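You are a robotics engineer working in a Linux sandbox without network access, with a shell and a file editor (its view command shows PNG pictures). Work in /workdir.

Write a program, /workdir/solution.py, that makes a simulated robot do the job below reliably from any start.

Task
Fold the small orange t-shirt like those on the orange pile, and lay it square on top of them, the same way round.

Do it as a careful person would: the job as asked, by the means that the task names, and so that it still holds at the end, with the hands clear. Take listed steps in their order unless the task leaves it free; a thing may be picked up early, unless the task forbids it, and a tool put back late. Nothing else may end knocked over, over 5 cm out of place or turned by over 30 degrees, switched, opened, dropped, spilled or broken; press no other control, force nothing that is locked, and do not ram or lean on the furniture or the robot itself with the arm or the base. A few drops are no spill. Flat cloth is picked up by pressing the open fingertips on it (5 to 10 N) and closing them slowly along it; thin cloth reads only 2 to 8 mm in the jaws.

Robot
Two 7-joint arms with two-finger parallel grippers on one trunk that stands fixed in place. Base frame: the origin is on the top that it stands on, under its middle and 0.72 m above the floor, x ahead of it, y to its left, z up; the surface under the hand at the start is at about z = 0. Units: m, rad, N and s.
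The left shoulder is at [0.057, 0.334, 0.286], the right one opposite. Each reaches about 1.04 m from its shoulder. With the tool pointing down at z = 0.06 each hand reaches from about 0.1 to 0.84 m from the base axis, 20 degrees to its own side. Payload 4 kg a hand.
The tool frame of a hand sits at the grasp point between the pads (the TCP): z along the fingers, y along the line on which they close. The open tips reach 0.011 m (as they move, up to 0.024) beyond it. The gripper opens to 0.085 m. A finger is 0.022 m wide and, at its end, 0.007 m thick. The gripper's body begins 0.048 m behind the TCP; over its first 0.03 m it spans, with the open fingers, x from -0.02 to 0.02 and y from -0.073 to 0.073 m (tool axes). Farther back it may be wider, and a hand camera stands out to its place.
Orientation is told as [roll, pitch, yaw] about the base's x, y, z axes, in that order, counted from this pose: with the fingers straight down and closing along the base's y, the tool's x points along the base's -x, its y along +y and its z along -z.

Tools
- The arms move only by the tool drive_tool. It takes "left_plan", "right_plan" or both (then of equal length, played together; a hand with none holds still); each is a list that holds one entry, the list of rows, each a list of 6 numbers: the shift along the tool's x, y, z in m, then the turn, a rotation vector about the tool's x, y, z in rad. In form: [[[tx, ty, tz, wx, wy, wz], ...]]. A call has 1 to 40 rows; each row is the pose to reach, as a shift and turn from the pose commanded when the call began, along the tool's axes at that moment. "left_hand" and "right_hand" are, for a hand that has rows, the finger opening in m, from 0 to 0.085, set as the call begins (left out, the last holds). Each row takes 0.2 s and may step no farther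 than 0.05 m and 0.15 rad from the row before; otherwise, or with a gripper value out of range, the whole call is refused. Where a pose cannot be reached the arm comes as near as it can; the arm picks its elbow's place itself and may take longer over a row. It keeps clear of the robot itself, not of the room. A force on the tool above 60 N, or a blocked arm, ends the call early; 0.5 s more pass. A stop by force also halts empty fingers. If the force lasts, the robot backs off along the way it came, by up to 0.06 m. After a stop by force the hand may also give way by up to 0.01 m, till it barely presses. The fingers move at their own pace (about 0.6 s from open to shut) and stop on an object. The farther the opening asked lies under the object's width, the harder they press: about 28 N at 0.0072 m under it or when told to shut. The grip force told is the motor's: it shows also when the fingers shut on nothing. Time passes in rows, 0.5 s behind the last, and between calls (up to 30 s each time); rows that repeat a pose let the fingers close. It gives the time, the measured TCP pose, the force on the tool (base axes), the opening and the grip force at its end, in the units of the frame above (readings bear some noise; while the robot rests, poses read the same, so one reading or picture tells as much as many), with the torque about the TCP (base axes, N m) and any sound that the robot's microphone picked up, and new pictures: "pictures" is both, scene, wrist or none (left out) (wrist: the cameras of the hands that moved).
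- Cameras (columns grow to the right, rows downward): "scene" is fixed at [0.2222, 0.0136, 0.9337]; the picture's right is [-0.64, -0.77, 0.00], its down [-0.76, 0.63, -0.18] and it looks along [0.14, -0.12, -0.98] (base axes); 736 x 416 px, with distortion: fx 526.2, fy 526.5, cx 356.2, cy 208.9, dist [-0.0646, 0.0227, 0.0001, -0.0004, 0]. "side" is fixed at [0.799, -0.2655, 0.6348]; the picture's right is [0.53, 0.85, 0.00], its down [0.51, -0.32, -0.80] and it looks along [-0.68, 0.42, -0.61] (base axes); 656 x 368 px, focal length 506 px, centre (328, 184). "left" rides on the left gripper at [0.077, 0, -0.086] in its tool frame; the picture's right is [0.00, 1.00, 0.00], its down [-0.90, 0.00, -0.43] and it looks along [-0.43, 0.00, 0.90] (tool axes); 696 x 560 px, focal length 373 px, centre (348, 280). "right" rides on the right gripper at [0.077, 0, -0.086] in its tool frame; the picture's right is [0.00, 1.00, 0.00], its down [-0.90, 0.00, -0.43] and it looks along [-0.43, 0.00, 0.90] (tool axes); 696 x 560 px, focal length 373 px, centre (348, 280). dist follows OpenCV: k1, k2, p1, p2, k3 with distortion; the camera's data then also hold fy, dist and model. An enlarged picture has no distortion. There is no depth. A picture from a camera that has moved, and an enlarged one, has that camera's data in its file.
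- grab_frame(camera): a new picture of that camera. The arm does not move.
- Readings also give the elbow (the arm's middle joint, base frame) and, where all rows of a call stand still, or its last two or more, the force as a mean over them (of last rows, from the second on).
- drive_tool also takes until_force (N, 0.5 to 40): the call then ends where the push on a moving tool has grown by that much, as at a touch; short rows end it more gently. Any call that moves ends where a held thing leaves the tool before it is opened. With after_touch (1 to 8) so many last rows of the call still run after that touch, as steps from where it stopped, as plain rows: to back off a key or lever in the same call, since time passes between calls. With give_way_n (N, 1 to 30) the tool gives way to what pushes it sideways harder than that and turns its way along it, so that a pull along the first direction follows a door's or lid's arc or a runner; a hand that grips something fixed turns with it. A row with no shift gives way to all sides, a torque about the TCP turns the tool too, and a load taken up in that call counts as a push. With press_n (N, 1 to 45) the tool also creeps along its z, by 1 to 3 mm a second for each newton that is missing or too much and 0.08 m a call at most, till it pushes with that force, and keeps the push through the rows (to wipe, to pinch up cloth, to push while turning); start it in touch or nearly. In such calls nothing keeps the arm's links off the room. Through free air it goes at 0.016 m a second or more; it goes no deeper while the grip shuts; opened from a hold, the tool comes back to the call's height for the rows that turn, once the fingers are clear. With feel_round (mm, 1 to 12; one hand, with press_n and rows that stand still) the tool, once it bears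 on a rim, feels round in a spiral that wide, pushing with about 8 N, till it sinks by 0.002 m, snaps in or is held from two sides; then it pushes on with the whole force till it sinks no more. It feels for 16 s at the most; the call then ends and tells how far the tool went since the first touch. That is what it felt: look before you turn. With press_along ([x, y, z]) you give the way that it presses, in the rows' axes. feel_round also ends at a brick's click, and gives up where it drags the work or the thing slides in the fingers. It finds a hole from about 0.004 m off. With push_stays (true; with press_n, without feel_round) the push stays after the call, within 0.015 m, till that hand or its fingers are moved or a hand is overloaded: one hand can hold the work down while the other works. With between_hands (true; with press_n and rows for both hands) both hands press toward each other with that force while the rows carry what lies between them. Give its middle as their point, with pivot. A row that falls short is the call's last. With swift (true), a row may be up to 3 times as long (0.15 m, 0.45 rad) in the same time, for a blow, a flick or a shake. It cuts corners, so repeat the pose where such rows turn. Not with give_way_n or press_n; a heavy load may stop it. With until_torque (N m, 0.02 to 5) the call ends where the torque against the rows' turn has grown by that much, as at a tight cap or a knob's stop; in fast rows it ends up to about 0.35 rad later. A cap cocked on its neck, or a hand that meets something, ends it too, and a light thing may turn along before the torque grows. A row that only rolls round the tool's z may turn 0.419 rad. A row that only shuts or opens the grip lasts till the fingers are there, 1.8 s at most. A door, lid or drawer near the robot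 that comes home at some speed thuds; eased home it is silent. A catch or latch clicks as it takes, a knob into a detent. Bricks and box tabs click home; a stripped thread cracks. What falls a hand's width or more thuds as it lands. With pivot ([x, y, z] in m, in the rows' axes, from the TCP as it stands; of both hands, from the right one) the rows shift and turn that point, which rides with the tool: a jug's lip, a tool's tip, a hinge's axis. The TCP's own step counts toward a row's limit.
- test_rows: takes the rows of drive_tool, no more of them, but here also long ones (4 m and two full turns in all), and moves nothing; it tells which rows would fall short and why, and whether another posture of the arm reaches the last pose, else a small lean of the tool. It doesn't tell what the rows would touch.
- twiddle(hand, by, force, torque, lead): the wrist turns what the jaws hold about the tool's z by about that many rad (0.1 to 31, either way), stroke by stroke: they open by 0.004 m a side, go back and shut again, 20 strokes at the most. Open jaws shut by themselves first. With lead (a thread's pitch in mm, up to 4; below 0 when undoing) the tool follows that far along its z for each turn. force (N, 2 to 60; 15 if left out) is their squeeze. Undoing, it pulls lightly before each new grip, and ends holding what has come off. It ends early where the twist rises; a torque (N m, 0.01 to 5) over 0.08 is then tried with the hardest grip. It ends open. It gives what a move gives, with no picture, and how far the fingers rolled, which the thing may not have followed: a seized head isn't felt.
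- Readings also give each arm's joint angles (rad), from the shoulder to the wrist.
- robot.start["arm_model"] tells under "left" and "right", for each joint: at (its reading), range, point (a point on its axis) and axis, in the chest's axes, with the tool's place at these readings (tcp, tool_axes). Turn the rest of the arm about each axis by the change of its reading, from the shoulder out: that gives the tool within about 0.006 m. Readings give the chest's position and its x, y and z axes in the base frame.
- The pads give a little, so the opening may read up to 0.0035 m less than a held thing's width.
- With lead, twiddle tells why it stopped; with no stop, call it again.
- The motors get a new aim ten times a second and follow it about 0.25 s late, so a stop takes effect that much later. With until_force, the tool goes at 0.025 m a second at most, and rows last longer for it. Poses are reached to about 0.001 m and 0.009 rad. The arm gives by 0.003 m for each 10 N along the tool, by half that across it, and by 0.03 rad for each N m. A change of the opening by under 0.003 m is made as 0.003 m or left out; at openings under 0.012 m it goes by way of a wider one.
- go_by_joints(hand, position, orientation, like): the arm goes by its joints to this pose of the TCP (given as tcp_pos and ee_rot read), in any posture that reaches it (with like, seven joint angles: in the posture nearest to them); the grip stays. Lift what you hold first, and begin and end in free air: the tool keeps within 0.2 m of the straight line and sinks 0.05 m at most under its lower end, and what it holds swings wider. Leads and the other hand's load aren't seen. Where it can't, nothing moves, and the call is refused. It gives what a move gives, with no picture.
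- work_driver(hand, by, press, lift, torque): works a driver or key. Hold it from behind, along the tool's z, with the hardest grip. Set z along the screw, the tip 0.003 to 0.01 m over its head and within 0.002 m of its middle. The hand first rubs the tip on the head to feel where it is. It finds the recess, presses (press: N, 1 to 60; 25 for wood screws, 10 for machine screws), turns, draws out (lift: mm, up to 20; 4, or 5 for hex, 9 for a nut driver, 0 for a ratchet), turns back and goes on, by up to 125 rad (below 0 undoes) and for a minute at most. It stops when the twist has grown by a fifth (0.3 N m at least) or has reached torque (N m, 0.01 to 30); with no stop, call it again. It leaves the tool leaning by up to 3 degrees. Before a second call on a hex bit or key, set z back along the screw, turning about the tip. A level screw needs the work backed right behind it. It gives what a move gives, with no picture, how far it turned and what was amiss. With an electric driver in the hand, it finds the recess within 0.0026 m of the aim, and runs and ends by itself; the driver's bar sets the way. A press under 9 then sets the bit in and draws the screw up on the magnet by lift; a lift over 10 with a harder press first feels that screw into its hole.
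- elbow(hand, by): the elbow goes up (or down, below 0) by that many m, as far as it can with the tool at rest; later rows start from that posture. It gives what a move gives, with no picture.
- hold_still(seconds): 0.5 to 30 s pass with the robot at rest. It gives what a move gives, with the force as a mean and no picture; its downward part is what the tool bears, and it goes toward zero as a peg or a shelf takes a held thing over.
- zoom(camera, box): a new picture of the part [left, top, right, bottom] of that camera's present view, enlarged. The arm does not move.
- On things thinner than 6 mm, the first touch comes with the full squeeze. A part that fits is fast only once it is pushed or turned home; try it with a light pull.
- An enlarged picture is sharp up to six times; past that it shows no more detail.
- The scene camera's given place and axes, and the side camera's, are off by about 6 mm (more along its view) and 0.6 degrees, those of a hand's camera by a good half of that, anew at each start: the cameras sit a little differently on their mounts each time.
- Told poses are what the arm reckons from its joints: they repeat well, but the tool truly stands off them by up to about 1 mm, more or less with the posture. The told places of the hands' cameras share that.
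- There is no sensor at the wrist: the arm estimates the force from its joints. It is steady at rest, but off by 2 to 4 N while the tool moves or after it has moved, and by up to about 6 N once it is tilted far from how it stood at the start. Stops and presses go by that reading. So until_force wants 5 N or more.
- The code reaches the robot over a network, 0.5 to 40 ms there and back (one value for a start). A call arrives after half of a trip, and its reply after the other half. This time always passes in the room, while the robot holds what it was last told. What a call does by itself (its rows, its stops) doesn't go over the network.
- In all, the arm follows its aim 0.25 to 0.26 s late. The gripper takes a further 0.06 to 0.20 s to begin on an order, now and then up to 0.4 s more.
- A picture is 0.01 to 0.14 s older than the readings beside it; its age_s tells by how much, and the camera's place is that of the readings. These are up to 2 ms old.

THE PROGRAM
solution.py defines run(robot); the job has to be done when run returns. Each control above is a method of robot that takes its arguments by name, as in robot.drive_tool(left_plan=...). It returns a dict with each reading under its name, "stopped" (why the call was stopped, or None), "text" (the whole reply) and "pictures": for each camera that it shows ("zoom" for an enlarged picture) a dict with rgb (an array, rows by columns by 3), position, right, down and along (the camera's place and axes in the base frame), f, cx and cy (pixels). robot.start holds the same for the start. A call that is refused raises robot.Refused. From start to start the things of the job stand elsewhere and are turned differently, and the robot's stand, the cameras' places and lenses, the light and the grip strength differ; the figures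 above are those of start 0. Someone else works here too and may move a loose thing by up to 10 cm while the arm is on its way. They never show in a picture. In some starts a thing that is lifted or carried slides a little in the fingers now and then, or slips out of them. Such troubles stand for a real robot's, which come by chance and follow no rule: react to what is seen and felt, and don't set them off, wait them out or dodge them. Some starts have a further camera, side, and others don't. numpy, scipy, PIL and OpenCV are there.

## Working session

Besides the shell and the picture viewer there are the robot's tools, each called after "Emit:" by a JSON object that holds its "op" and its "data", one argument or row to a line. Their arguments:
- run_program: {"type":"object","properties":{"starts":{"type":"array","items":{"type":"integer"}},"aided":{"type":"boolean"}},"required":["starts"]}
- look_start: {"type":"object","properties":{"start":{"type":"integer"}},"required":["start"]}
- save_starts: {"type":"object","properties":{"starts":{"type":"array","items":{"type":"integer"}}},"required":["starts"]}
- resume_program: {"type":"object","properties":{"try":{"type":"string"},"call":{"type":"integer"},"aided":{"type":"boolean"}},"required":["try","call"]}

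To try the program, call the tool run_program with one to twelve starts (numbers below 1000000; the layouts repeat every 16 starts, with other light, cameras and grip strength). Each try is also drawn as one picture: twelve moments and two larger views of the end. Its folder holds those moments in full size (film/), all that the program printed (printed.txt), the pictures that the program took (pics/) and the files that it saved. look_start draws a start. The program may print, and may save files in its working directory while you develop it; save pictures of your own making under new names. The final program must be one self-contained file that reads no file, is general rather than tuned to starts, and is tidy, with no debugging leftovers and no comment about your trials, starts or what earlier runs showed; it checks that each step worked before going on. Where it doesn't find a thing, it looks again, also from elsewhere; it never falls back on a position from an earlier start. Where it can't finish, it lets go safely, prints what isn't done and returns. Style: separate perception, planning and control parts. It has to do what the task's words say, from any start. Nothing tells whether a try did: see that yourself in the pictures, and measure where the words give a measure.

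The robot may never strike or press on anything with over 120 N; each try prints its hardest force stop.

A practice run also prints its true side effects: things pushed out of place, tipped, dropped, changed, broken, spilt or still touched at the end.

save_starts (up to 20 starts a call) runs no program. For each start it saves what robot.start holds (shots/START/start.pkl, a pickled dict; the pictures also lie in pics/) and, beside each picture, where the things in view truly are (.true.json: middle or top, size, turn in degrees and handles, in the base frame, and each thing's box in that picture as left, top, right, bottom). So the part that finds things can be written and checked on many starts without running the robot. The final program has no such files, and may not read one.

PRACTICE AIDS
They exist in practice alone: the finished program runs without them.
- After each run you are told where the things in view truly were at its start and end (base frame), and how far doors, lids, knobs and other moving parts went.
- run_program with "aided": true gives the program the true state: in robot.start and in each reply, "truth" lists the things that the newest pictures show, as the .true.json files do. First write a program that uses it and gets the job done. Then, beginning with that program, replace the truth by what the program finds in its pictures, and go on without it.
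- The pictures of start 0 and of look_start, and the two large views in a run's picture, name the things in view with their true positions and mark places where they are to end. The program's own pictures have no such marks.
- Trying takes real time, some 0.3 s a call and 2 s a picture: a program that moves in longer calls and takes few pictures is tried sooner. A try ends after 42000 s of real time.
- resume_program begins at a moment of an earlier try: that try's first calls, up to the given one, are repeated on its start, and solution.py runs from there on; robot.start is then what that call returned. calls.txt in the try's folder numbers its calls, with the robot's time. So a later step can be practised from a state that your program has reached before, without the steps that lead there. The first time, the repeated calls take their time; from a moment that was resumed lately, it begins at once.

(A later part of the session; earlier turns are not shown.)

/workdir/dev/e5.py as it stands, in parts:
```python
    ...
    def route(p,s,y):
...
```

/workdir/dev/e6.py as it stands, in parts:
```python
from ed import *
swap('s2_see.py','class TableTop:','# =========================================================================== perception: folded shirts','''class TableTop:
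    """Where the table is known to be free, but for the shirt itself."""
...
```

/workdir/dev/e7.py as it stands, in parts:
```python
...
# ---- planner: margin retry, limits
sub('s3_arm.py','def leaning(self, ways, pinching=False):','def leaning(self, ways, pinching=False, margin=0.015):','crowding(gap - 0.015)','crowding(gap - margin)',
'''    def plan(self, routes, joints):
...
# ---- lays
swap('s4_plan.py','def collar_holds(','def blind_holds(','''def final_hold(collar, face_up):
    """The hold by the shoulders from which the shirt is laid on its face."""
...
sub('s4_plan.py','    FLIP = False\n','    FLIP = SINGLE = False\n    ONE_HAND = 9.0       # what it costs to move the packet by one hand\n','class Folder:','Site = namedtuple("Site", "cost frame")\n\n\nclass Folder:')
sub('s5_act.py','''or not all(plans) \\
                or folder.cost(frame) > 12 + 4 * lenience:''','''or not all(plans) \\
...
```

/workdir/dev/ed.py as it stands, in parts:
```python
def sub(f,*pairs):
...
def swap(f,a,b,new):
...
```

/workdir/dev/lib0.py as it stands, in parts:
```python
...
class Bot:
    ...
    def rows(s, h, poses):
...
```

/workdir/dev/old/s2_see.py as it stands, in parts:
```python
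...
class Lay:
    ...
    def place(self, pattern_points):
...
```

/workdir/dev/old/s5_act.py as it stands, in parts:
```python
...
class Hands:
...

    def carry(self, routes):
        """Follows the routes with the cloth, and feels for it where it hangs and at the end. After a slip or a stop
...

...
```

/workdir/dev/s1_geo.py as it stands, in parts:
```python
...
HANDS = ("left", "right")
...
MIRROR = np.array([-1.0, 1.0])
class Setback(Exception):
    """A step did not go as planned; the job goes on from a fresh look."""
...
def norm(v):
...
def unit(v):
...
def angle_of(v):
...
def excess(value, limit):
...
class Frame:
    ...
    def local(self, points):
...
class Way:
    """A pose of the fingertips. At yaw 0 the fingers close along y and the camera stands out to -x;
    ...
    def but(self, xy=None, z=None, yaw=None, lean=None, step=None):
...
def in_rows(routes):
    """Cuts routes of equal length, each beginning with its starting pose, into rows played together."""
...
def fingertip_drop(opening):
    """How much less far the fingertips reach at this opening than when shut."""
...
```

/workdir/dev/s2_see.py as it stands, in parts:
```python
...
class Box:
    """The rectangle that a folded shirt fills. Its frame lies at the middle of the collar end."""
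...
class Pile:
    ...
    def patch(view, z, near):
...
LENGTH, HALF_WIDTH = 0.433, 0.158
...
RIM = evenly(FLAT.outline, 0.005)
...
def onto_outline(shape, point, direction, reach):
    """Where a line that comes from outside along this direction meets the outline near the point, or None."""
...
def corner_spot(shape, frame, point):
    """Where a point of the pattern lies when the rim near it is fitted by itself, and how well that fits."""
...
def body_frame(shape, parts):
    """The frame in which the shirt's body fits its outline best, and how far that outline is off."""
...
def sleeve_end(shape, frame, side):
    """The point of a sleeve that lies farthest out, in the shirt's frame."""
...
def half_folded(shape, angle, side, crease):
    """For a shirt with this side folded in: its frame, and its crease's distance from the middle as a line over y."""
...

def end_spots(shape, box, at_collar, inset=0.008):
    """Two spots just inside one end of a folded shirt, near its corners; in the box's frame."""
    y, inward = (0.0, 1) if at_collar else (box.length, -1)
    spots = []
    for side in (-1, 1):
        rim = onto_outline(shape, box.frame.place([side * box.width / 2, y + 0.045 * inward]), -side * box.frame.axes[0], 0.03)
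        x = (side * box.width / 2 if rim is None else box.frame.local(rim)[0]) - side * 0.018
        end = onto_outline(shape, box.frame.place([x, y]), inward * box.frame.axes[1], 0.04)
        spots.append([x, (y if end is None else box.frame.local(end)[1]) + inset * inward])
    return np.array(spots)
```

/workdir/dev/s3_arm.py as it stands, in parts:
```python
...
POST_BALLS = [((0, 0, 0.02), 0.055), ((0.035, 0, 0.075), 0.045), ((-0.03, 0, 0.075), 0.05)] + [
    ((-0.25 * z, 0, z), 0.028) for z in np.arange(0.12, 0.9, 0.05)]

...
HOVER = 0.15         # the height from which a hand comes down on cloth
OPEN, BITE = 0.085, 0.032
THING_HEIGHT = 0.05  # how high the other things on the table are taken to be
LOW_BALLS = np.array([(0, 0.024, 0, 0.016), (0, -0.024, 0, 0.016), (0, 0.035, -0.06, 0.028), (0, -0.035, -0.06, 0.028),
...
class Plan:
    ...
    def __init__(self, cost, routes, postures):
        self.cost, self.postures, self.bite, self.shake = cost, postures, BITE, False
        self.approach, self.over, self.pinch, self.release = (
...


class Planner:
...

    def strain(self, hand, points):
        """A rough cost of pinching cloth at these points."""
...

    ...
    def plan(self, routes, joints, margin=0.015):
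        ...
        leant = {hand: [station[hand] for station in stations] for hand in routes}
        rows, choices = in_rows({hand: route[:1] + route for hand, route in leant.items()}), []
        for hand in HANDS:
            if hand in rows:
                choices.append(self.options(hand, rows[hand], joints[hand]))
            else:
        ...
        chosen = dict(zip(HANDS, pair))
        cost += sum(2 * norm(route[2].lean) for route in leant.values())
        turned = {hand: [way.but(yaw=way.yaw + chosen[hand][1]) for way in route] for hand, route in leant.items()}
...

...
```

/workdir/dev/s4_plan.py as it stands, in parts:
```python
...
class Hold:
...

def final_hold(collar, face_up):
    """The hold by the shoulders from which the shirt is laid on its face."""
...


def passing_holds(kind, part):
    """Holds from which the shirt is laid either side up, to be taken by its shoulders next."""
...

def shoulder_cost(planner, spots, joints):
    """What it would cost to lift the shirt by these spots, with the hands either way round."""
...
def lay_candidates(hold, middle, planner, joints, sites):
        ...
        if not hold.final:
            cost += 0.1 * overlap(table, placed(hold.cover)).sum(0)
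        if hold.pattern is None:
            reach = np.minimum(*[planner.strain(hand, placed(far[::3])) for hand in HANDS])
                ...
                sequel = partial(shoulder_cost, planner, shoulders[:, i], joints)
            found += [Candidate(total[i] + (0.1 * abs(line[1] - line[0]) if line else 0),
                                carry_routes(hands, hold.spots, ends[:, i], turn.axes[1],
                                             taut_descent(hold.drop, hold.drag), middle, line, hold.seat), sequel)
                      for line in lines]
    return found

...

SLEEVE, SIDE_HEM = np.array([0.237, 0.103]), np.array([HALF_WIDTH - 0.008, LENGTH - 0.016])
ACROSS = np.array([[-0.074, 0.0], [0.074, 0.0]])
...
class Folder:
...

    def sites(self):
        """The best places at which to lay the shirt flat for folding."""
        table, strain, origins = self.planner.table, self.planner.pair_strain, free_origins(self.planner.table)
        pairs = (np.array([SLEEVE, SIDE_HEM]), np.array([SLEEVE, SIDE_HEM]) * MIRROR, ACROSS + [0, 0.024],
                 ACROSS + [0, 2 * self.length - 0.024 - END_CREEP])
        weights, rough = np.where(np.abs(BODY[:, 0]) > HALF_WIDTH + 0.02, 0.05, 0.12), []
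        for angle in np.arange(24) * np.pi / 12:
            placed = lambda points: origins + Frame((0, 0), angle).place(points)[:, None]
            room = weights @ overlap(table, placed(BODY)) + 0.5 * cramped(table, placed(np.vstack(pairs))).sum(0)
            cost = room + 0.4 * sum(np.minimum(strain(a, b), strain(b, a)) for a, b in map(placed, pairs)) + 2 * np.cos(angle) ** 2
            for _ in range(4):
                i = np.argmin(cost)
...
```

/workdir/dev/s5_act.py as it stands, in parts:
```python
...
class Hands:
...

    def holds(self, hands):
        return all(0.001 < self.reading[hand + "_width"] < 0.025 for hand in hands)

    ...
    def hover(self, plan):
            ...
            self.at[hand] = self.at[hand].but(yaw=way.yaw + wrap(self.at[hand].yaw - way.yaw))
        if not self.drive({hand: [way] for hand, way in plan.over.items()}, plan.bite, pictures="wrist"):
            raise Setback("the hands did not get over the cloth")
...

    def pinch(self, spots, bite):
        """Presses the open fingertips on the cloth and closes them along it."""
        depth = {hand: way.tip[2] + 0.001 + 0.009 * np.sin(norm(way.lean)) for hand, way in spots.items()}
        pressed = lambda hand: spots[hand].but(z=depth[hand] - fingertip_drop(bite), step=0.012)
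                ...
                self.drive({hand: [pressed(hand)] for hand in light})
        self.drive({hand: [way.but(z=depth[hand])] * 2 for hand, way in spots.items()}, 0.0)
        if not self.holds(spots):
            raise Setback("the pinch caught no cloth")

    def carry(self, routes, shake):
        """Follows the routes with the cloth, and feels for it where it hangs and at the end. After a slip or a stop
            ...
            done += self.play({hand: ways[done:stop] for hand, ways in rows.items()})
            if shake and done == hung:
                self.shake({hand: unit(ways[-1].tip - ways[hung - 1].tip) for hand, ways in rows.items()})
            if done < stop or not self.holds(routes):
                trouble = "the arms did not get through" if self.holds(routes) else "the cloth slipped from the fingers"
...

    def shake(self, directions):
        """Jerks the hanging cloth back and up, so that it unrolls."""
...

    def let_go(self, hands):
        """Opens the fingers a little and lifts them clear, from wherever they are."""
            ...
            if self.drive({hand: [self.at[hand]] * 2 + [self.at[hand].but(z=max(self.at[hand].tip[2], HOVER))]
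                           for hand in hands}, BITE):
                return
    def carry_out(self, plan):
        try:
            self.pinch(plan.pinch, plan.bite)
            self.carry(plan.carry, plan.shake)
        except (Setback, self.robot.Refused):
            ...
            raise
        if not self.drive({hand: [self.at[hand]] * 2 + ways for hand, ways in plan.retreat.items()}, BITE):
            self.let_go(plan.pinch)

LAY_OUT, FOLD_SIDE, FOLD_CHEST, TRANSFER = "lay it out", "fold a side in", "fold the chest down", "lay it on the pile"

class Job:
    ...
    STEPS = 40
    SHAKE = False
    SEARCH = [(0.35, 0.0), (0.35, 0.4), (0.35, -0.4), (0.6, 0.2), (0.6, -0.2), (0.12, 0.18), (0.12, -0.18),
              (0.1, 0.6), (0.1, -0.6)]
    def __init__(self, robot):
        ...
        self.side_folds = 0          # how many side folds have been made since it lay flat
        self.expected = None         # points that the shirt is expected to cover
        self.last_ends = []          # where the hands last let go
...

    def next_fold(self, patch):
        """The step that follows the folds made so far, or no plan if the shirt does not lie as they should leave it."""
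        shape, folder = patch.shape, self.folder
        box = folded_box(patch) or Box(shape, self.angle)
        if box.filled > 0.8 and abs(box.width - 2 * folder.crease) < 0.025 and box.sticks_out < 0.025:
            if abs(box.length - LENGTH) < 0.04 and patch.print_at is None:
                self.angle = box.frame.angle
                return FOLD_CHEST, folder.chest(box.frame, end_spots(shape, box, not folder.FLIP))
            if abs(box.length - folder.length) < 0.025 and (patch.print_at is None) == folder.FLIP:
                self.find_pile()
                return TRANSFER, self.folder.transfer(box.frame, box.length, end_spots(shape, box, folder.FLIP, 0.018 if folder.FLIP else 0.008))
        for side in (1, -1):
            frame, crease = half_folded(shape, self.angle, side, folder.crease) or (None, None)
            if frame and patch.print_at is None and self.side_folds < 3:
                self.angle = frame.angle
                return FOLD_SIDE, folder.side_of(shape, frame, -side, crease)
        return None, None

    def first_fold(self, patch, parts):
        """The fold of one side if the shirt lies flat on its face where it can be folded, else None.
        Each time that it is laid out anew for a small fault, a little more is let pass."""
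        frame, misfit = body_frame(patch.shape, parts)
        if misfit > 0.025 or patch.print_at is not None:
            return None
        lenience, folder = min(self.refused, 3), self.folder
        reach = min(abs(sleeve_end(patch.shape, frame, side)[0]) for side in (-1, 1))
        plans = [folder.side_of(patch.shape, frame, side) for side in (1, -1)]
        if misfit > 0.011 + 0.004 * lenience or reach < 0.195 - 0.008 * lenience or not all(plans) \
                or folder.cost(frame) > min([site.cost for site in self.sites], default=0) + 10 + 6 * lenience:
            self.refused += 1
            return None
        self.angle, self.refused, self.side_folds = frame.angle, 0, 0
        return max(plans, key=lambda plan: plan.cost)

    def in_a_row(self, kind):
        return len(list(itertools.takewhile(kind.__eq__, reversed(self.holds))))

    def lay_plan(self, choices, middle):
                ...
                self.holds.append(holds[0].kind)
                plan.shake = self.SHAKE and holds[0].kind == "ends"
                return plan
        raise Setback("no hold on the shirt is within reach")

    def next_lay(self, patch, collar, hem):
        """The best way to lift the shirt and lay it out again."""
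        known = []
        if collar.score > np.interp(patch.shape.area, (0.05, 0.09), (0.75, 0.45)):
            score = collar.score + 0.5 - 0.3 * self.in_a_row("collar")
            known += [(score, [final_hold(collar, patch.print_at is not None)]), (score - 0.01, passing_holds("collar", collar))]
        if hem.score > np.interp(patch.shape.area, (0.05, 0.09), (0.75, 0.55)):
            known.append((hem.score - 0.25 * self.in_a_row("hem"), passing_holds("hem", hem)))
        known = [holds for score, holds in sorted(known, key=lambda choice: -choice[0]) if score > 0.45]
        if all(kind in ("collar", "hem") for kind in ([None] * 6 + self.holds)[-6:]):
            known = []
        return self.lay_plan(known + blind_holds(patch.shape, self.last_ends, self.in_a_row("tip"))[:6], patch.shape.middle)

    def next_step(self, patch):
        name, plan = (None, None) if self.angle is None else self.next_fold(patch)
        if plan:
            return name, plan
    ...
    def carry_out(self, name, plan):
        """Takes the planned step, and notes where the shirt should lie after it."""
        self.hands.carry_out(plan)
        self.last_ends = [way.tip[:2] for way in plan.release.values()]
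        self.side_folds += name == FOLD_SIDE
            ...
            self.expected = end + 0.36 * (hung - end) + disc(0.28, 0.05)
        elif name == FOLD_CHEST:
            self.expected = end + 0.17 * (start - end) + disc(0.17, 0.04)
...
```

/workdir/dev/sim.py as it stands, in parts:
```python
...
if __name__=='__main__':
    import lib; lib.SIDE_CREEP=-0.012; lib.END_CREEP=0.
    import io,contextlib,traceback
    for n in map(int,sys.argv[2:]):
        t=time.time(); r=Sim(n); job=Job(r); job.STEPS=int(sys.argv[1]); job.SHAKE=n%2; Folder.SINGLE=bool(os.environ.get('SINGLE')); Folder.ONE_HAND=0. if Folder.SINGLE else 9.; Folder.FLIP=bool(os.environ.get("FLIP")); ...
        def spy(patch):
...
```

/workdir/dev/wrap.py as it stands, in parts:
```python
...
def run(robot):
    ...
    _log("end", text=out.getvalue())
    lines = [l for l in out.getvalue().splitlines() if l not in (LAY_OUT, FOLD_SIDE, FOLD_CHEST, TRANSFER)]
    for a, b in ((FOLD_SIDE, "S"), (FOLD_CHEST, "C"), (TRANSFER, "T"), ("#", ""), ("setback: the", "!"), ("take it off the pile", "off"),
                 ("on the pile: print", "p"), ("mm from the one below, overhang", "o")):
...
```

View /workdir/m.png

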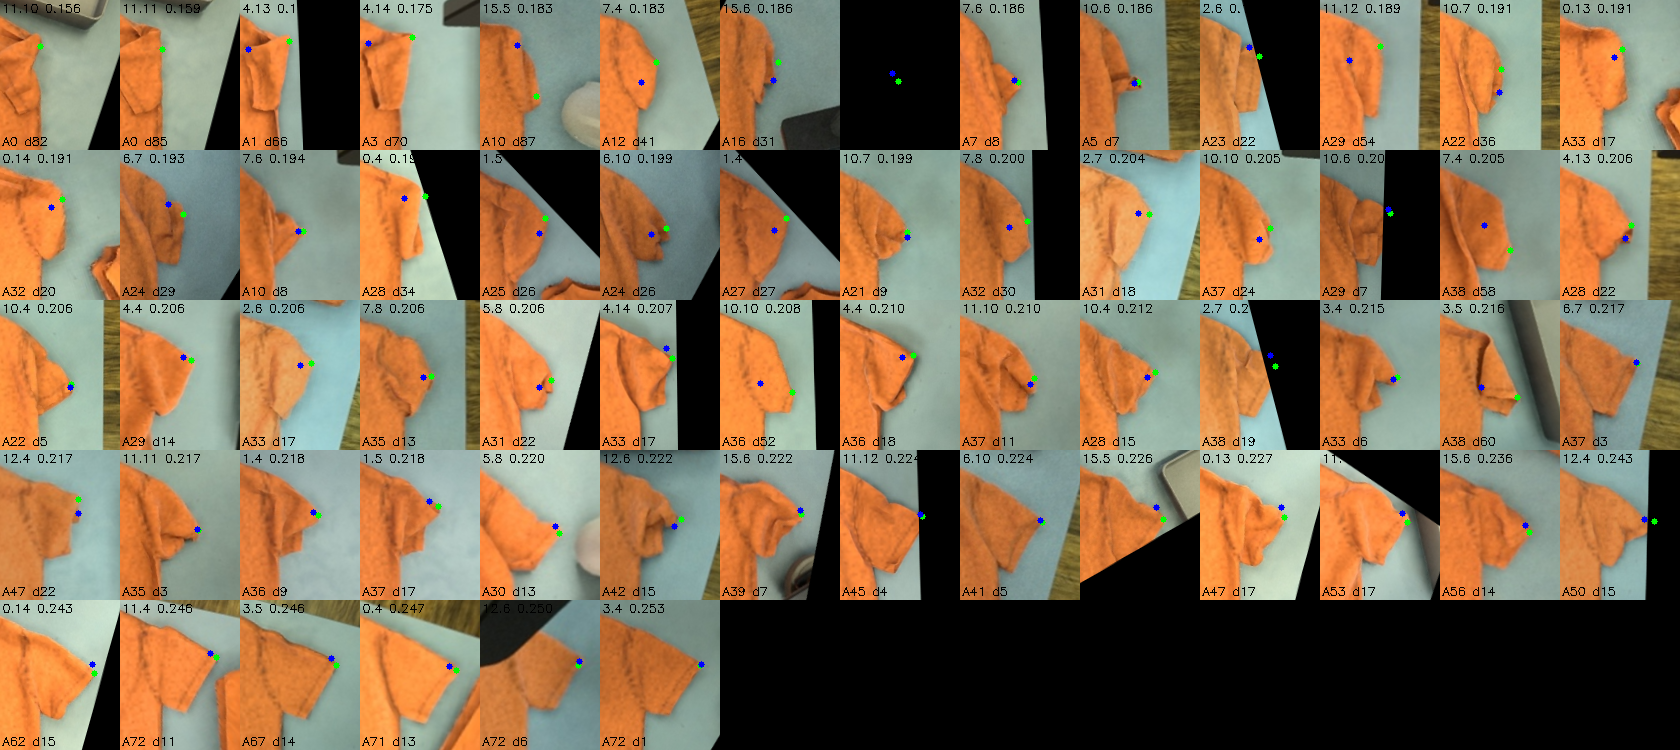

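```bash
cd /workdir/dev; export OMP_NUM_THREADS=1 OPENBLAS_NUM_THREADS=1
cat > e8.py <<'E'
from ed import *
sub('s2_see.py',
'''def end_spots(shape, box, at_collar, inset=0.008):
    """Two spots just inside one end of a folded shirt, near its corners; in the box's frame."""
    y, inward = (0.0, 1) if at_collar else (box.length, -1)
    spots = []
    for side in (-1, 1):
        rim = onto_outline(shape, box.frame.place([side * box.width / 2, y + 0.045 * inward]), -side * box.frame.axes[0], 0.03)
        x = (side * box.width / 2 if rim is None else box.frame.local(rim)[0]) - side * 0.018
        end = onto_outline(shape, box.frame.place([x, y]), inward * box.frame.axes[1], 0.04)
        spots.append([x, (y if end is None else box.frame.local(end)[1]) + inset * inward])
    return np.array(spots)
''','''def end_points(shape, box, margin):
    """Two points on the end of a folded shirt that is away from its collar, this far from its sides; in the box's frame."""
    points = []
    for side in (-1, 1):
        rim = onto_outline(shape, box.frame.place([side * box.width / 2, box.length - 0.04]), -side * box.frame.axes[0], 0.03)
        x = (side * box.width / 2 if rim is None else box.frame.local(rim)[0]) - side * margin
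        end = onto_outline(shape, box.frame.place([x, box.length]), -box.frame.axes[1], 0.04)
        points.append([x, box.length if end is None else box.frame.local(end)[1]])
    return np.array(points)
''')
sub('s3_arm.py',
'''((-0.25 * z, 0, z), 0.028) for z''','''((-0.25 * z, 0, z), 0.035) for z''',
'''OPEN, BITE = 0.085, 0.032
''','''OPEN = 0.085
# How cloth is pinched at an edge: the opening, how far inside the edge its middle lies, the tilt that brings the outer
# finger down beside a thick edge, and the least that the jaws must then hold.
Grip = namedtuple("Grip", "bite inset tilt least sweep")
THIN = Grip(0.032, 0.008, 0.0, 0.001, 0)
''',
'''self.cost, self.postures, self.bite, self.shake = cost, postures, BITE, False''','''self.cost, self.postures, self.grip, self.inward = cost, postures, THIN, np.zeros(2)''',
'''    def strain(self, hand, points):''','''    def beside_robot(self, points):
        """How far points of the table lie from the robot's fixed parts."""
        low = self.fixed[0][:, 2] < 0.3
        return (norm(points[..., None, :2] - self.fixed[0][low, :2]) - self.fixed[1][low]).min(-1)

    def strain(self, hand, points):''',
'''        rows, choices = in_rows({hand: route[:1] + route for hand, route in leant.items()}), []
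''','''        rows, choices = in_rows({hand: route[:1] + route for hand, route in leant.items()}), []
        tips = [np.array([way.tip for way in ways]) for ways in rows.values()]
        snag = (excess(0.035, self.beside_robot(np.linspace(tips[0], tips[-1], 7)).min()) / 0.025) ** 2
''',
'''        cost += sum(2 * norm(route[2].lean) for route in leant.values())''','''        cost += snag + sum(2 * norm(route[2].lean) for route in leant.values())''')
swap('s4_plan.py','def final_hold(','def passing_holds(','''def final_hold(kind, part, face_up):
    """The hold from which the shirt is laid on its face."""
    return Hold.by_pattern(kind, part.spots, part.points * (MIRROR if face_up else 1), True)


''')
sub('s4_plan.py',
'''            cost += 0.1 * overlap(table, placed(hold.cover)).sum(0)
''','''            cost += 0.1 * overlap(table, placed(hold.cover)).sum(0) + blocked(planner, placed(hold.cover))
''',
'''def shoulder_cost(''','''def blocked(planner, points):
    """A rough cost of the robot standing where cloth should lie."""
    return (excess(0.005, planner.beside_robot(points).min(0)) / 0.012) ** 2


def shoulder_cost(''',
'''            found += [Candidate(total[i] + (0.1 * abs(line[1] - line[0]) if line else 0),
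                                carry_routes(hands, hold.spots, ends[:, i], turn.axes[1],
                                             taut_descent(hold.drop, hold.drag), middle, line, hold.seat), sequel)
                      for line in lines]
''','''            for line in lines:
                routes = carry_routes(hands, hold.spots, ends[:, i], turn.axes[1], taut_descent(hold.drop, hold.drag),
                                      middle, line, hold.seat)
                spin = routes[hands[0]][-1].yaw - routes[hands[0]][0].yaw
                found.append(Candidate(total[i] + 0.1 * (len(hands) * spin) ** 2, routes, sequel))
''')
swap('s4_plan.py','SLEEVE, SIDE_HEM = ','    def sites(self):','''SLEEVE, SIDE_HEM = np.array([0.225, 0.103]), np.array([HALF_WIDTH - 0.008, LENGTH - 0.016])
SIDES = np.array([[-1.0, 0.0], [1.0, 0.0]])
# The way over a fold on which the cloth stays taut without being dragged: the distance before the crease and the
# height, as shares of the flap's length.
ARC = ((0.85, 0.22), (0.6, 0.5), (0.15, 0.75), (-0.2, 0.7), (-0.6, 0.36), (-0.88, 0.08), (-1.0, 0.0))
CREEP = 0.027        # how much of a flap's length the pinch and the crease take up
LAY_CREEP = 0.012    # how much farther than the fingers the pinched cloth comes to lie
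HEM_MARGIN = 0.018   # how far from its sides the strip is taken by the hem

Site = namedtuple("Site", "cost frame")


class Folder:
    """Plans the folds that give the shirt the size of those on the pile, and the move onto it."""
    HEM_GRIP = THIN
    PACKET_GRIP = Grip(0.04, 0.013, 0.1, 0.0036, 0)
    PACKET_MARGIN = 0.04

    def __init__(self, planner, pile, joints):
        self.planner, self.pile, self.joints = planner, pile, joints
        self.crease, self.length = pile.box.width / 2 + 0.002, pile.box.length + 0.005

    def fold(self, spots, landings, bed, grip=THIN):
        """Takes edges up at these spots and over to where they are to land."""
        routes = []
        for spot, landing in zip(spots, landings):
            half, yaw = (spot - landing) / 2, angle_of(spot - landing) + np.pi / 2
            routes.append([Way(spot, 0.0, yaw, -grip.tilt * unit(half))] + [
                Way(landing + half * (1 + way), (bed + LET_GO) * min(1, 1.5 - way) + height * norm(half), yaw, step=0.035)
                for way, height in ARC])
        plan = self.planner.best([Candidate(0.1 * sum(map(self.planner.strain, hands, spots)), dict(zip(hands, routes)))
                                  for hands in itertools.permutations(HANDS)], self.joints)
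        if plan:
            plan.grip = grip
        return plan

    def side(self, frame, points, creases):
        """Folds the side with these points in, along a line that passes them this far from the shirt's middle.
        A sleeve that lies rumpled is longer than it looks."""
        reach = np.abs(points[:, 0])
        reach[0] = np.interp(reach[0], (0.0, 0.155, 0.18, 0.24), (0.0, 0.155, 0.21, 0.24))
        landings = np.column_stack([np.sign(points[:, 0]) * (2 * creases - reach + CREEP), points[:, 1]])
        return self.fold(frame.place(points), frame.place(landings), 0.003)

    def side_of(self, shape, frame, side, first_crease=None):
        """Folds a side in by its sleeve and its hem corner; the second one at an even distance from the first."""
        points = np.array([sleeve_end(shape, frame, side) - [0.011 * side, 0],
                           frame.local(corner_spot(shape, frame, SIDE_HEM * [side, 1])[0])])
        off = 0.0 if first_crease is None else np.polyval(first_crease, points[:, 1]) - self.crease
        return self.side(frame, points, self.crease - np.clip(0.7 * off, -0.008, 0.008))

    def hem(self, frame, points):
        """Folds the strip's lower half up by these points of its hem."""
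        spots = points - [0, self.HEM_GRIP.inset]
        landings = spots * [1, -1] + [0, 2 * self.length + CREEP]
        return self.fold(frame.place(spots), frame.place(landings), 0.008, self.HEM_GRIP)

    def transfer(self, frame, length, points, seat=0.0):
        """Takes the packet by these points of its fold and lays it on the pile, turned face up."""
        box, grip = self.pile.box, self.PACKET_GRIP
        spots = points - [0, grip.inset]
        depth = grip.inset + grip.sweep * grip.bite / 2
        ends = box.frame.place(points * (1 if seat else MIRROR) + [0, (box.length - length) / 2 - depth - LAY_CREEP])
        plan = self.planner.best([Candidate(0.0, carry_routes(
            hands, frame.place(spots), ends, -box.frame.axes[1], taut_descent(length - depth - 0.007, 0.06),
            frame.place([0, length / 2]), seat=seat, bed=self.pile.top + 0.011, lean=-grip.tilt * frame.axes[1]))
            for hands in itertools.permutations(HANDS)], self.joints)
        if plan:
            plan.grip, plan.inward = grip, -frame.axes[1]
        return plan

    def cost(self, frame):
        """What the folds and the move to the pile would cost the arms, for a shirt lying flat in this frame."""
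        steps = [partial(self.side, frame, np.array([SLEEVE, SIDE_HEM]) * side, self.crease) for side in (1, MIRROR)]
        steps += [partial(self.hem, frame, SIDES * (self.crease - HEM_MARGIN) + [0, LENGTH]),
                  partial(self.transfer, frame, self.length, SIDES * (self.crease - self.PACKET_MARGIN) + [0, self.length])]
        cost = 0.0
        for step in steps[::-1]:
            plan = step()
            if plan is None:
                return np.inf
            cost += plan.cost
        return cost

''')
sub('s4_plan.py',
'''        pairs = (np.array([SLEEVE, SIDE_HEM]), np.array([SLEEVE, SIDE_HEM]) * MIRROR, ACROSS + [0, 0.024],
                 ACROSS + [0, 2 * self.length - 0.024 - END_CREEP])
''','''        pairs = [np.array([SLEEVE, SIDE_HEM]) * side for side in (1, MIRROR)]
        pairs += [SIDES * (self.crease - HEM_MARGIN) + [0, y] for y in (LENGTH, 2 * self.length + CREEP - LENGTH)]
''',
'''            room = weights @ overlap(table, placed(BODY)) + 0.5 * cramped(table, placed(np.vstack(pairs))).sum(0)
''','''            room = weights @ overlap(table, placed(BODY)) + 0.5 * cramped(table, placed(np.vstack(pairs))).sum(0)
            room += blocked(self.planner, placed(np.clip(RIM[::3], -0.2, [0.2, LENGTH])))
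''',
''' + 2 * np.cos(angle) ** 2
''','''
            cost += 2 * np.cos(angle) ** 2 + 3 * excess(np.cos(angle - self.pile.box.frame.angle), 0.3)
''')
sub('s5_act.py',
'plan.over.items()}, plan.bite, pictures','plan.over.items()}, plan.grip.bite, pictures',
'''    def pinch(self, spots, bite):
        """Presses the open fingertips on the cloth and closes them along it."""
''','''    def pinch(self, spots, grip, inward):
        """Presses the open fingertips on the cloth and closes them along it."""
        bite = grip.bite
''',
'''        self.drive({hand: [way.but(z=depth[hand])] * 2 for hand, way in spots.items()}, 0.0)
        if not self.holds(spots):
            raise Setback("the pinch caught no cloth")
''','''        for opening in list(np.linspace(bite, 0, 5)[1:3]) * grip.sweep + [0.0]:
            self.drive({hand: [way.but(xy=way.tip[:2] + grip.sweep * inward * (bite - opening) / 2,
                                       z=depth[hand] - fingertip_drop(opening))] * (1 if opening else 2)
                        for hand, way in spots.items()}, opening)
        if not self.holds(spots, grip.least):
            raise Setback("the pinch caught too little cloth")
''',
'''    def holds(self, hands):
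        return all(0.001 <''','''    def holds(self, hands, least=THIN.least):
        return all(least <''',
'def carry(self, routes, shake):','def carry(self, routes):',
'''            if shake and done == hung:
                self.shake({hand: unit(ways[-1].tip - ways[hung - 1].tip) for hand, ways in rows.items()})
''','',
'for hand in hands}, BITE):','for hand in hands}, THIN.bite):',
'''self.pinch(plan.pinch, plan.bite)
            self.carry(plan.carry, plan.shake)''','''self.pinch(plan.pinch, plan.grip, plan.inward)
            self.carry(plan.carry)''',
'plan.retreat.items()}, BITE):','plan.retreat.items()}, THIN.bite):',
'FOLD_CHEST, TRANSFER = "lay it out", "fold a side in", "fold the chest down"','FOLD_HEM, TRANSFER = "lay it out", "fold a side in", "fold the hem up"',
'    SHAKE = False\n','',
'''                plan.shake = self.SHAKE and holds[0].kind == "ends"
''','',
'elif name == FOLD_CHEST:','elif name == FOLD_HEM:',
'''        self.expected = None  ''','''        self.misses = 0              # how often in a row the hands have failed to take a step
        self.expected = None  ''',
'''        self.hands.carry_out(plan)
''','''        self.misses += 1
        self.hands.carry_out(plan)
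        self.misses = 0
''',
)
swap('s5_act.py','    def shake(self','    def let_go(','')
swap('s5_act.py','    def next_fold(','    def in_a_row(','''    def next_fold(self, patch):
        """The step that follows the folds made so far, or no plan if the shirt does not lie as they should leave it."""
        shape, folder = patch.shape, self.folder
        box = Box(shape, self.angle)
        if patch.print_at is not None or self.misses > 3:
            return None, None
        if box.filled > 0.8 and abs(box.width - 2 * folder.crease) < 0.025 and box.sticks_out < 0.025:
            self.angle = box.frame.angle
            if abs(box.length - LENGTH) < 0.04:
                return FOLD_HEM, folder.hem(box.frame, end_points(shape, box, HEM_MARGIN))
            if abs(box.length - folder.length) < 0.025:
                self.find_pile()
                return TRANSFER, self.folder.transfer(box.frame, box.length, end_points(shape, box, folder.PACKET_MARGIN))
        for side in (1, -1):
            frame, crease = half_folded(shape, self.angle, side, folder.crease) or (None, None)
            if frame and self.side_folds < 3:
                self.angle = frame.angle
                return FOLD_SIDE, folder.side_of(shape, frame, -side, crease)
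        return None, None

    def first_fold(self, patch, parts):
        """The fold of one side if the shirt lies flat on its face where it can be folded, else None.
        Each time that it is laid out anew for a small fault, a little more is let pass."""
        frame, misfit = body_frame(patch.shape, parts)
        if misfit > 0.025 or patch.print_at is not None:
            return None
        lenience, folder = min(self.refused, 3), self.folder
        plans = [folder.side_of(patch.shape, frame, side) for side in (1, -1)]
        if misfit > 0.013 + 0.004 * lenience or not all(plans) or self.misses > 3 \\
                or folder.cost(frame) > min([site.cost for site in self.sites], default=0) + 12 + 6 * lenience:
            self.refused += 1
            return None
        self.angle, self.refused, self.side_folds = frame.angle, 0, 0
        return max(plans, key=lambda plan: plan.cost)

''')
swap('s5_act.py','    def next_lay(','    def next_step(','''    def next_lay(self, patch, collar, hem):
        """The best way to lift the shirt and lay it out again. The shoulders leave the sleeves smoothest, but a flat
        shirt is turned over by its hem, since its collar would flop back."""
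        area, face_up, known = patch.shape.area, patch.print_at is not None, []
        if collar.score > np.interp(area, (0.055, 0.065, 0.088, 0.1), (1.0, 0.85, 0.5, 0.34)):
            known.append((collar.score + 0.4 - 0.3 * self.in_a_row("collar") - 0.7 * (face_up and area > 0.115), "collar", collar))
        if hem.score > np.interp(area, (0.06, 0.09), (0.8, 0.58)):
            known.append((hem.score - 0.2 * self.in_a_row("hem"), "hem", hem))
        known = sorted((choice for choice in known if choice[0] > 0.2), key=lambda choice: -choice[0])
        if all(kind in ("collar", "hem") for kind in ([None] * 7 + self.holds)[-7:]):
            known = []
        choices = [[final_hold(kind, part, face_up)] for _, kind, part in known]
        choices += [passing_holds(kind, part) for _, kind, part in known]
        return self.lay_plan(choices + blind_holds(patch.shape, self.last_ends, self.in_a_row("tip"))[:6], patch.shape.middle)

''')
sub('wrap.py','FOLD_SIDE, FOLD_CHEST, TRANSFER)]','FOLD_SIDE, FOLD_HEM, TRANSFER)]','(FOLD_CHEST, "C")','(FOLD_HEM, "H")')
sub('sim.py',"job.SHAKE=n%2; Folder.SINGLE=bool(os.environ.get('SINGLE')); Folder.ONE_HAND=0. if Folder.SINGLE else 9.; Folder.FLIP=bool(os.environ.get(\"FLIP\"));","","lib.SIDE_CREEP=-0.012; lib.END_CREEP=0.","lib.CREEP=-0.008")
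E
python e8.py; cat t24.py
```

```text
from t23 import *
for n in map(int,sys.argv[1:]):
    r,job=real(n); Folder.ONE_HAND=100
    for flip,single in ((0,0),(0,1)):
        Folder.FLIP,Folder.SINGLE=flip,single; Folder.ONE_HAND=0 if single else 100; t=time.time(); S=sorted(job.folder.sites(),key=lambda s:s.cost)
        print(n,'one' if single else 'two','%.0fs'%(time.time()-t),len(S),*[f"{np.degrees(s.frame.angle):.0f}°{np.round(s.frame.origin,2)} {s.cost:.1f};" for s in S[:6]],flush=True)
```

```bash
cd /workdir/dev; ls -la; wc -l s1_geo.py s2_see.py s3_arm.py s4_plan.py s5_act.py; cat mk.sh
```

```text
total 416
drwxr-xr-x 3 agent agent  4096 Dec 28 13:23 .
drwxr-xr-x 8 agent agent  4096 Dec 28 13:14 ..
-rw-r--r-- 1 agent agent   487 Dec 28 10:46 c1.py
-rw-r--r-- 1 agent agent   695 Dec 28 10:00 data.py
-rw-r--r-- 1 agent agent  1146 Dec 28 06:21 e1.py
-rw-r--r-- 1 agent agent  1460 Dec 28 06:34 e2.py
-rw-r--r-- 1 agent agent  1557 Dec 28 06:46 e3.py
-rw-r--r-- 1 agent agent  2429 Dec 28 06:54 e4.py
-rw-r--r-- 1 agent agent  1533 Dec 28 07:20 e5.py
-rw-r--r-- 1 agent agent  6453 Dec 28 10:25 e6.py
-rw-r--r-- 1 agent agent 12710 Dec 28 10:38 e7.py
-rw-r--r-- 1 agent agent 16179 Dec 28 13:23 e8.py
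-rw-r--r-- 1 agent agent   300 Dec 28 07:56 ed.py
-rw-r--r-- 1 agent agent  3117 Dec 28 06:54 fake.py
-rw-r--r-- 1 agent agent   524 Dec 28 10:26 fakerun.py
-rw-r--r-- 1 agent agent  1120 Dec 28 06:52 kin.py
-rw-r--r-- 1 agent agent   682 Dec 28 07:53 lib.py
-rw-r--r-- 1 agent agent  3756 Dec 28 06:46 lib0.py
-rwxr-xr-x 1 agent agent   154 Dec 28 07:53 mk.sh
-rw-r--r-- 1 agent agent   716 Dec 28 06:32 mont.py
drwxr-xr-x 2 agent agent  4096 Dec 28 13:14 old
-rw-r--r-- 1 agent agent   767 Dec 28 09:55 op.py
-rw-r--r-- 1 agent agent  4589 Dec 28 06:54 p_ctl0.py
-rw-r--r-- 1 agent agent  9420 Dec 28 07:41 p_fit.py
-rw-r--r-- 1 agent agent  3462 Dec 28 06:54 p_head.py
-rw-r--r-- 1 agent agent  4912 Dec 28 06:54 p_kin.py
-rw-r--r-- 1 agent agent  1718 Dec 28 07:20 p_start.py
-rw-r--r-- 1 agent agent   191 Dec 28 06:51 rl.py
-rw-r--r-- 1 agent agent  7956 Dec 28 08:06 s1_geo.py
-rw-r--r-- 1 agent agent 18996 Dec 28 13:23 s2_see.py
-rw-r--r-- 1 agent agent 20536 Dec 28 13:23 s3_arm.py
-rw-r--r-- 1 agent agent 16563 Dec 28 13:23 s4_plan.py
-rw-r--r-- 1 agent agent 21528 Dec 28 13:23 s5_act.py
-rw-r--r-- 1 agent agent  1922 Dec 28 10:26 show.py
-rw-r--r-- 1 agent agent  9928 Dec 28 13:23 sim.py
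-rw-r--r-- 1 agent agent   171 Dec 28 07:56 stack.py
-rw-r--r-- 1 agent agent  1079 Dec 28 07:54 t1.py
-rw-r--r-- 1 agent agent   735 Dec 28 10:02 t10.py
-rw-r--r-- 1 agent agent   907 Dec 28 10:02 t11.py
-rw-r--r-- 1 agent agent   647 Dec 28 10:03 t12.py
-rw-r--r-- 1 agent agent   589 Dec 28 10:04 t13.py
-rw-r--r-- 1 agent agent  1570 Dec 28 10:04 t14.py
-rw-r--r-- 1 agent agent  1306 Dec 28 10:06 t15.py
-rw-r--r-- 1 agent agent   786 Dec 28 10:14 t16.py
-rw-r--r-- 1 agent agent   644 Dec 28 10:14 t17.py
-rw-r--r-- 1 agent agent   509 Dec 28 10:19 t18.py
-rw-r--r-- 1 agent agent  1179 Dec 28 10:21 t19.py
-rw-r--r-- 1 agent agent  1285 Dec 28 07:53 t2.py
-rw-r--r-- 1 agent agent  1693 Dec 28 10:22 t20.py
-rw-r--r-- 1 agent agent   247 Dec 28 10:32 t21.py
-rw-r--r-- 1 agent agent  1046 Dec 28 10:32 t22.py
-rw-r--r-- 1 agent agent  2847 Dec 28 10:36 t23.py
-rw-r--r-- 1 agent agent   459 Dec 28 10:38 t24.py
-rw-r--r-- 1 agent agent   591 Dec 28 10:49 t25.py
-rw-r--r-- 1 agent agent  1109 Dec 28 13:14 t26.py
-rw-r--r-- 1 agent agent  1053 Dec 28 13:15 t27.py
-rw-r--r-- 1 agent agent   647 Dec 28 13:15 t28.py
-rw-r--r-- 1 agent agent   919 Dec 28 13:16 t29.py
-rw-r--r-- 1 agent agent   711 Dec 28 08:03 t3.py
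-rw-r--r-- 1 agent agent   779 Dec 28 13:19 t30.py
-rw-r--r-- 1 agent agent   871 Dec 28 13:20 t31.py
-rw-r--r-- 1 agent agent  1139 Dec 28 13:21 t32.py
-rw-r--r-- 1 agent agent  1026 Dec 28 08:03 t4.py
-rw-r--r-- 1 agent agent   861 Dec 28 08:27 t5.py
-rw-r--r-- 1 agent agent  1155 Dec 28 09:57 t6.py
-rw-r--r-- 1 agent agent   601 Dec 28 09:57 t7.py
-rw-r--r-- 1 agent agent  1286 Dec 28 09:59 t8.py
-rw-r--r-- 1 agent agent   793 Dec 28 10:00 t9.py
-rw-r--r-- 1 agent agent  1290 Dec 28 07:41 tfit.py
-rw-r--r-- 1 agent agent  1700 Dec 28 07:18 viz.py
-rw-r--r-- 1 agent agent  4689 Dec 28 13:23 wrap.py
  195 s1_geo.py
  359 s2_see.py
  350 s3_arm.py
  283 s4_plan.py
  408 s5_act.py
 1595 total
#!/bin/bash
# mk.sh [extra dev files]: builds solution.py
cd /workdir/dev && cat s1_geo.py s2_see.py s3_arm.py s4_plan.py s5_act.py "$@" > ../solution.py
```

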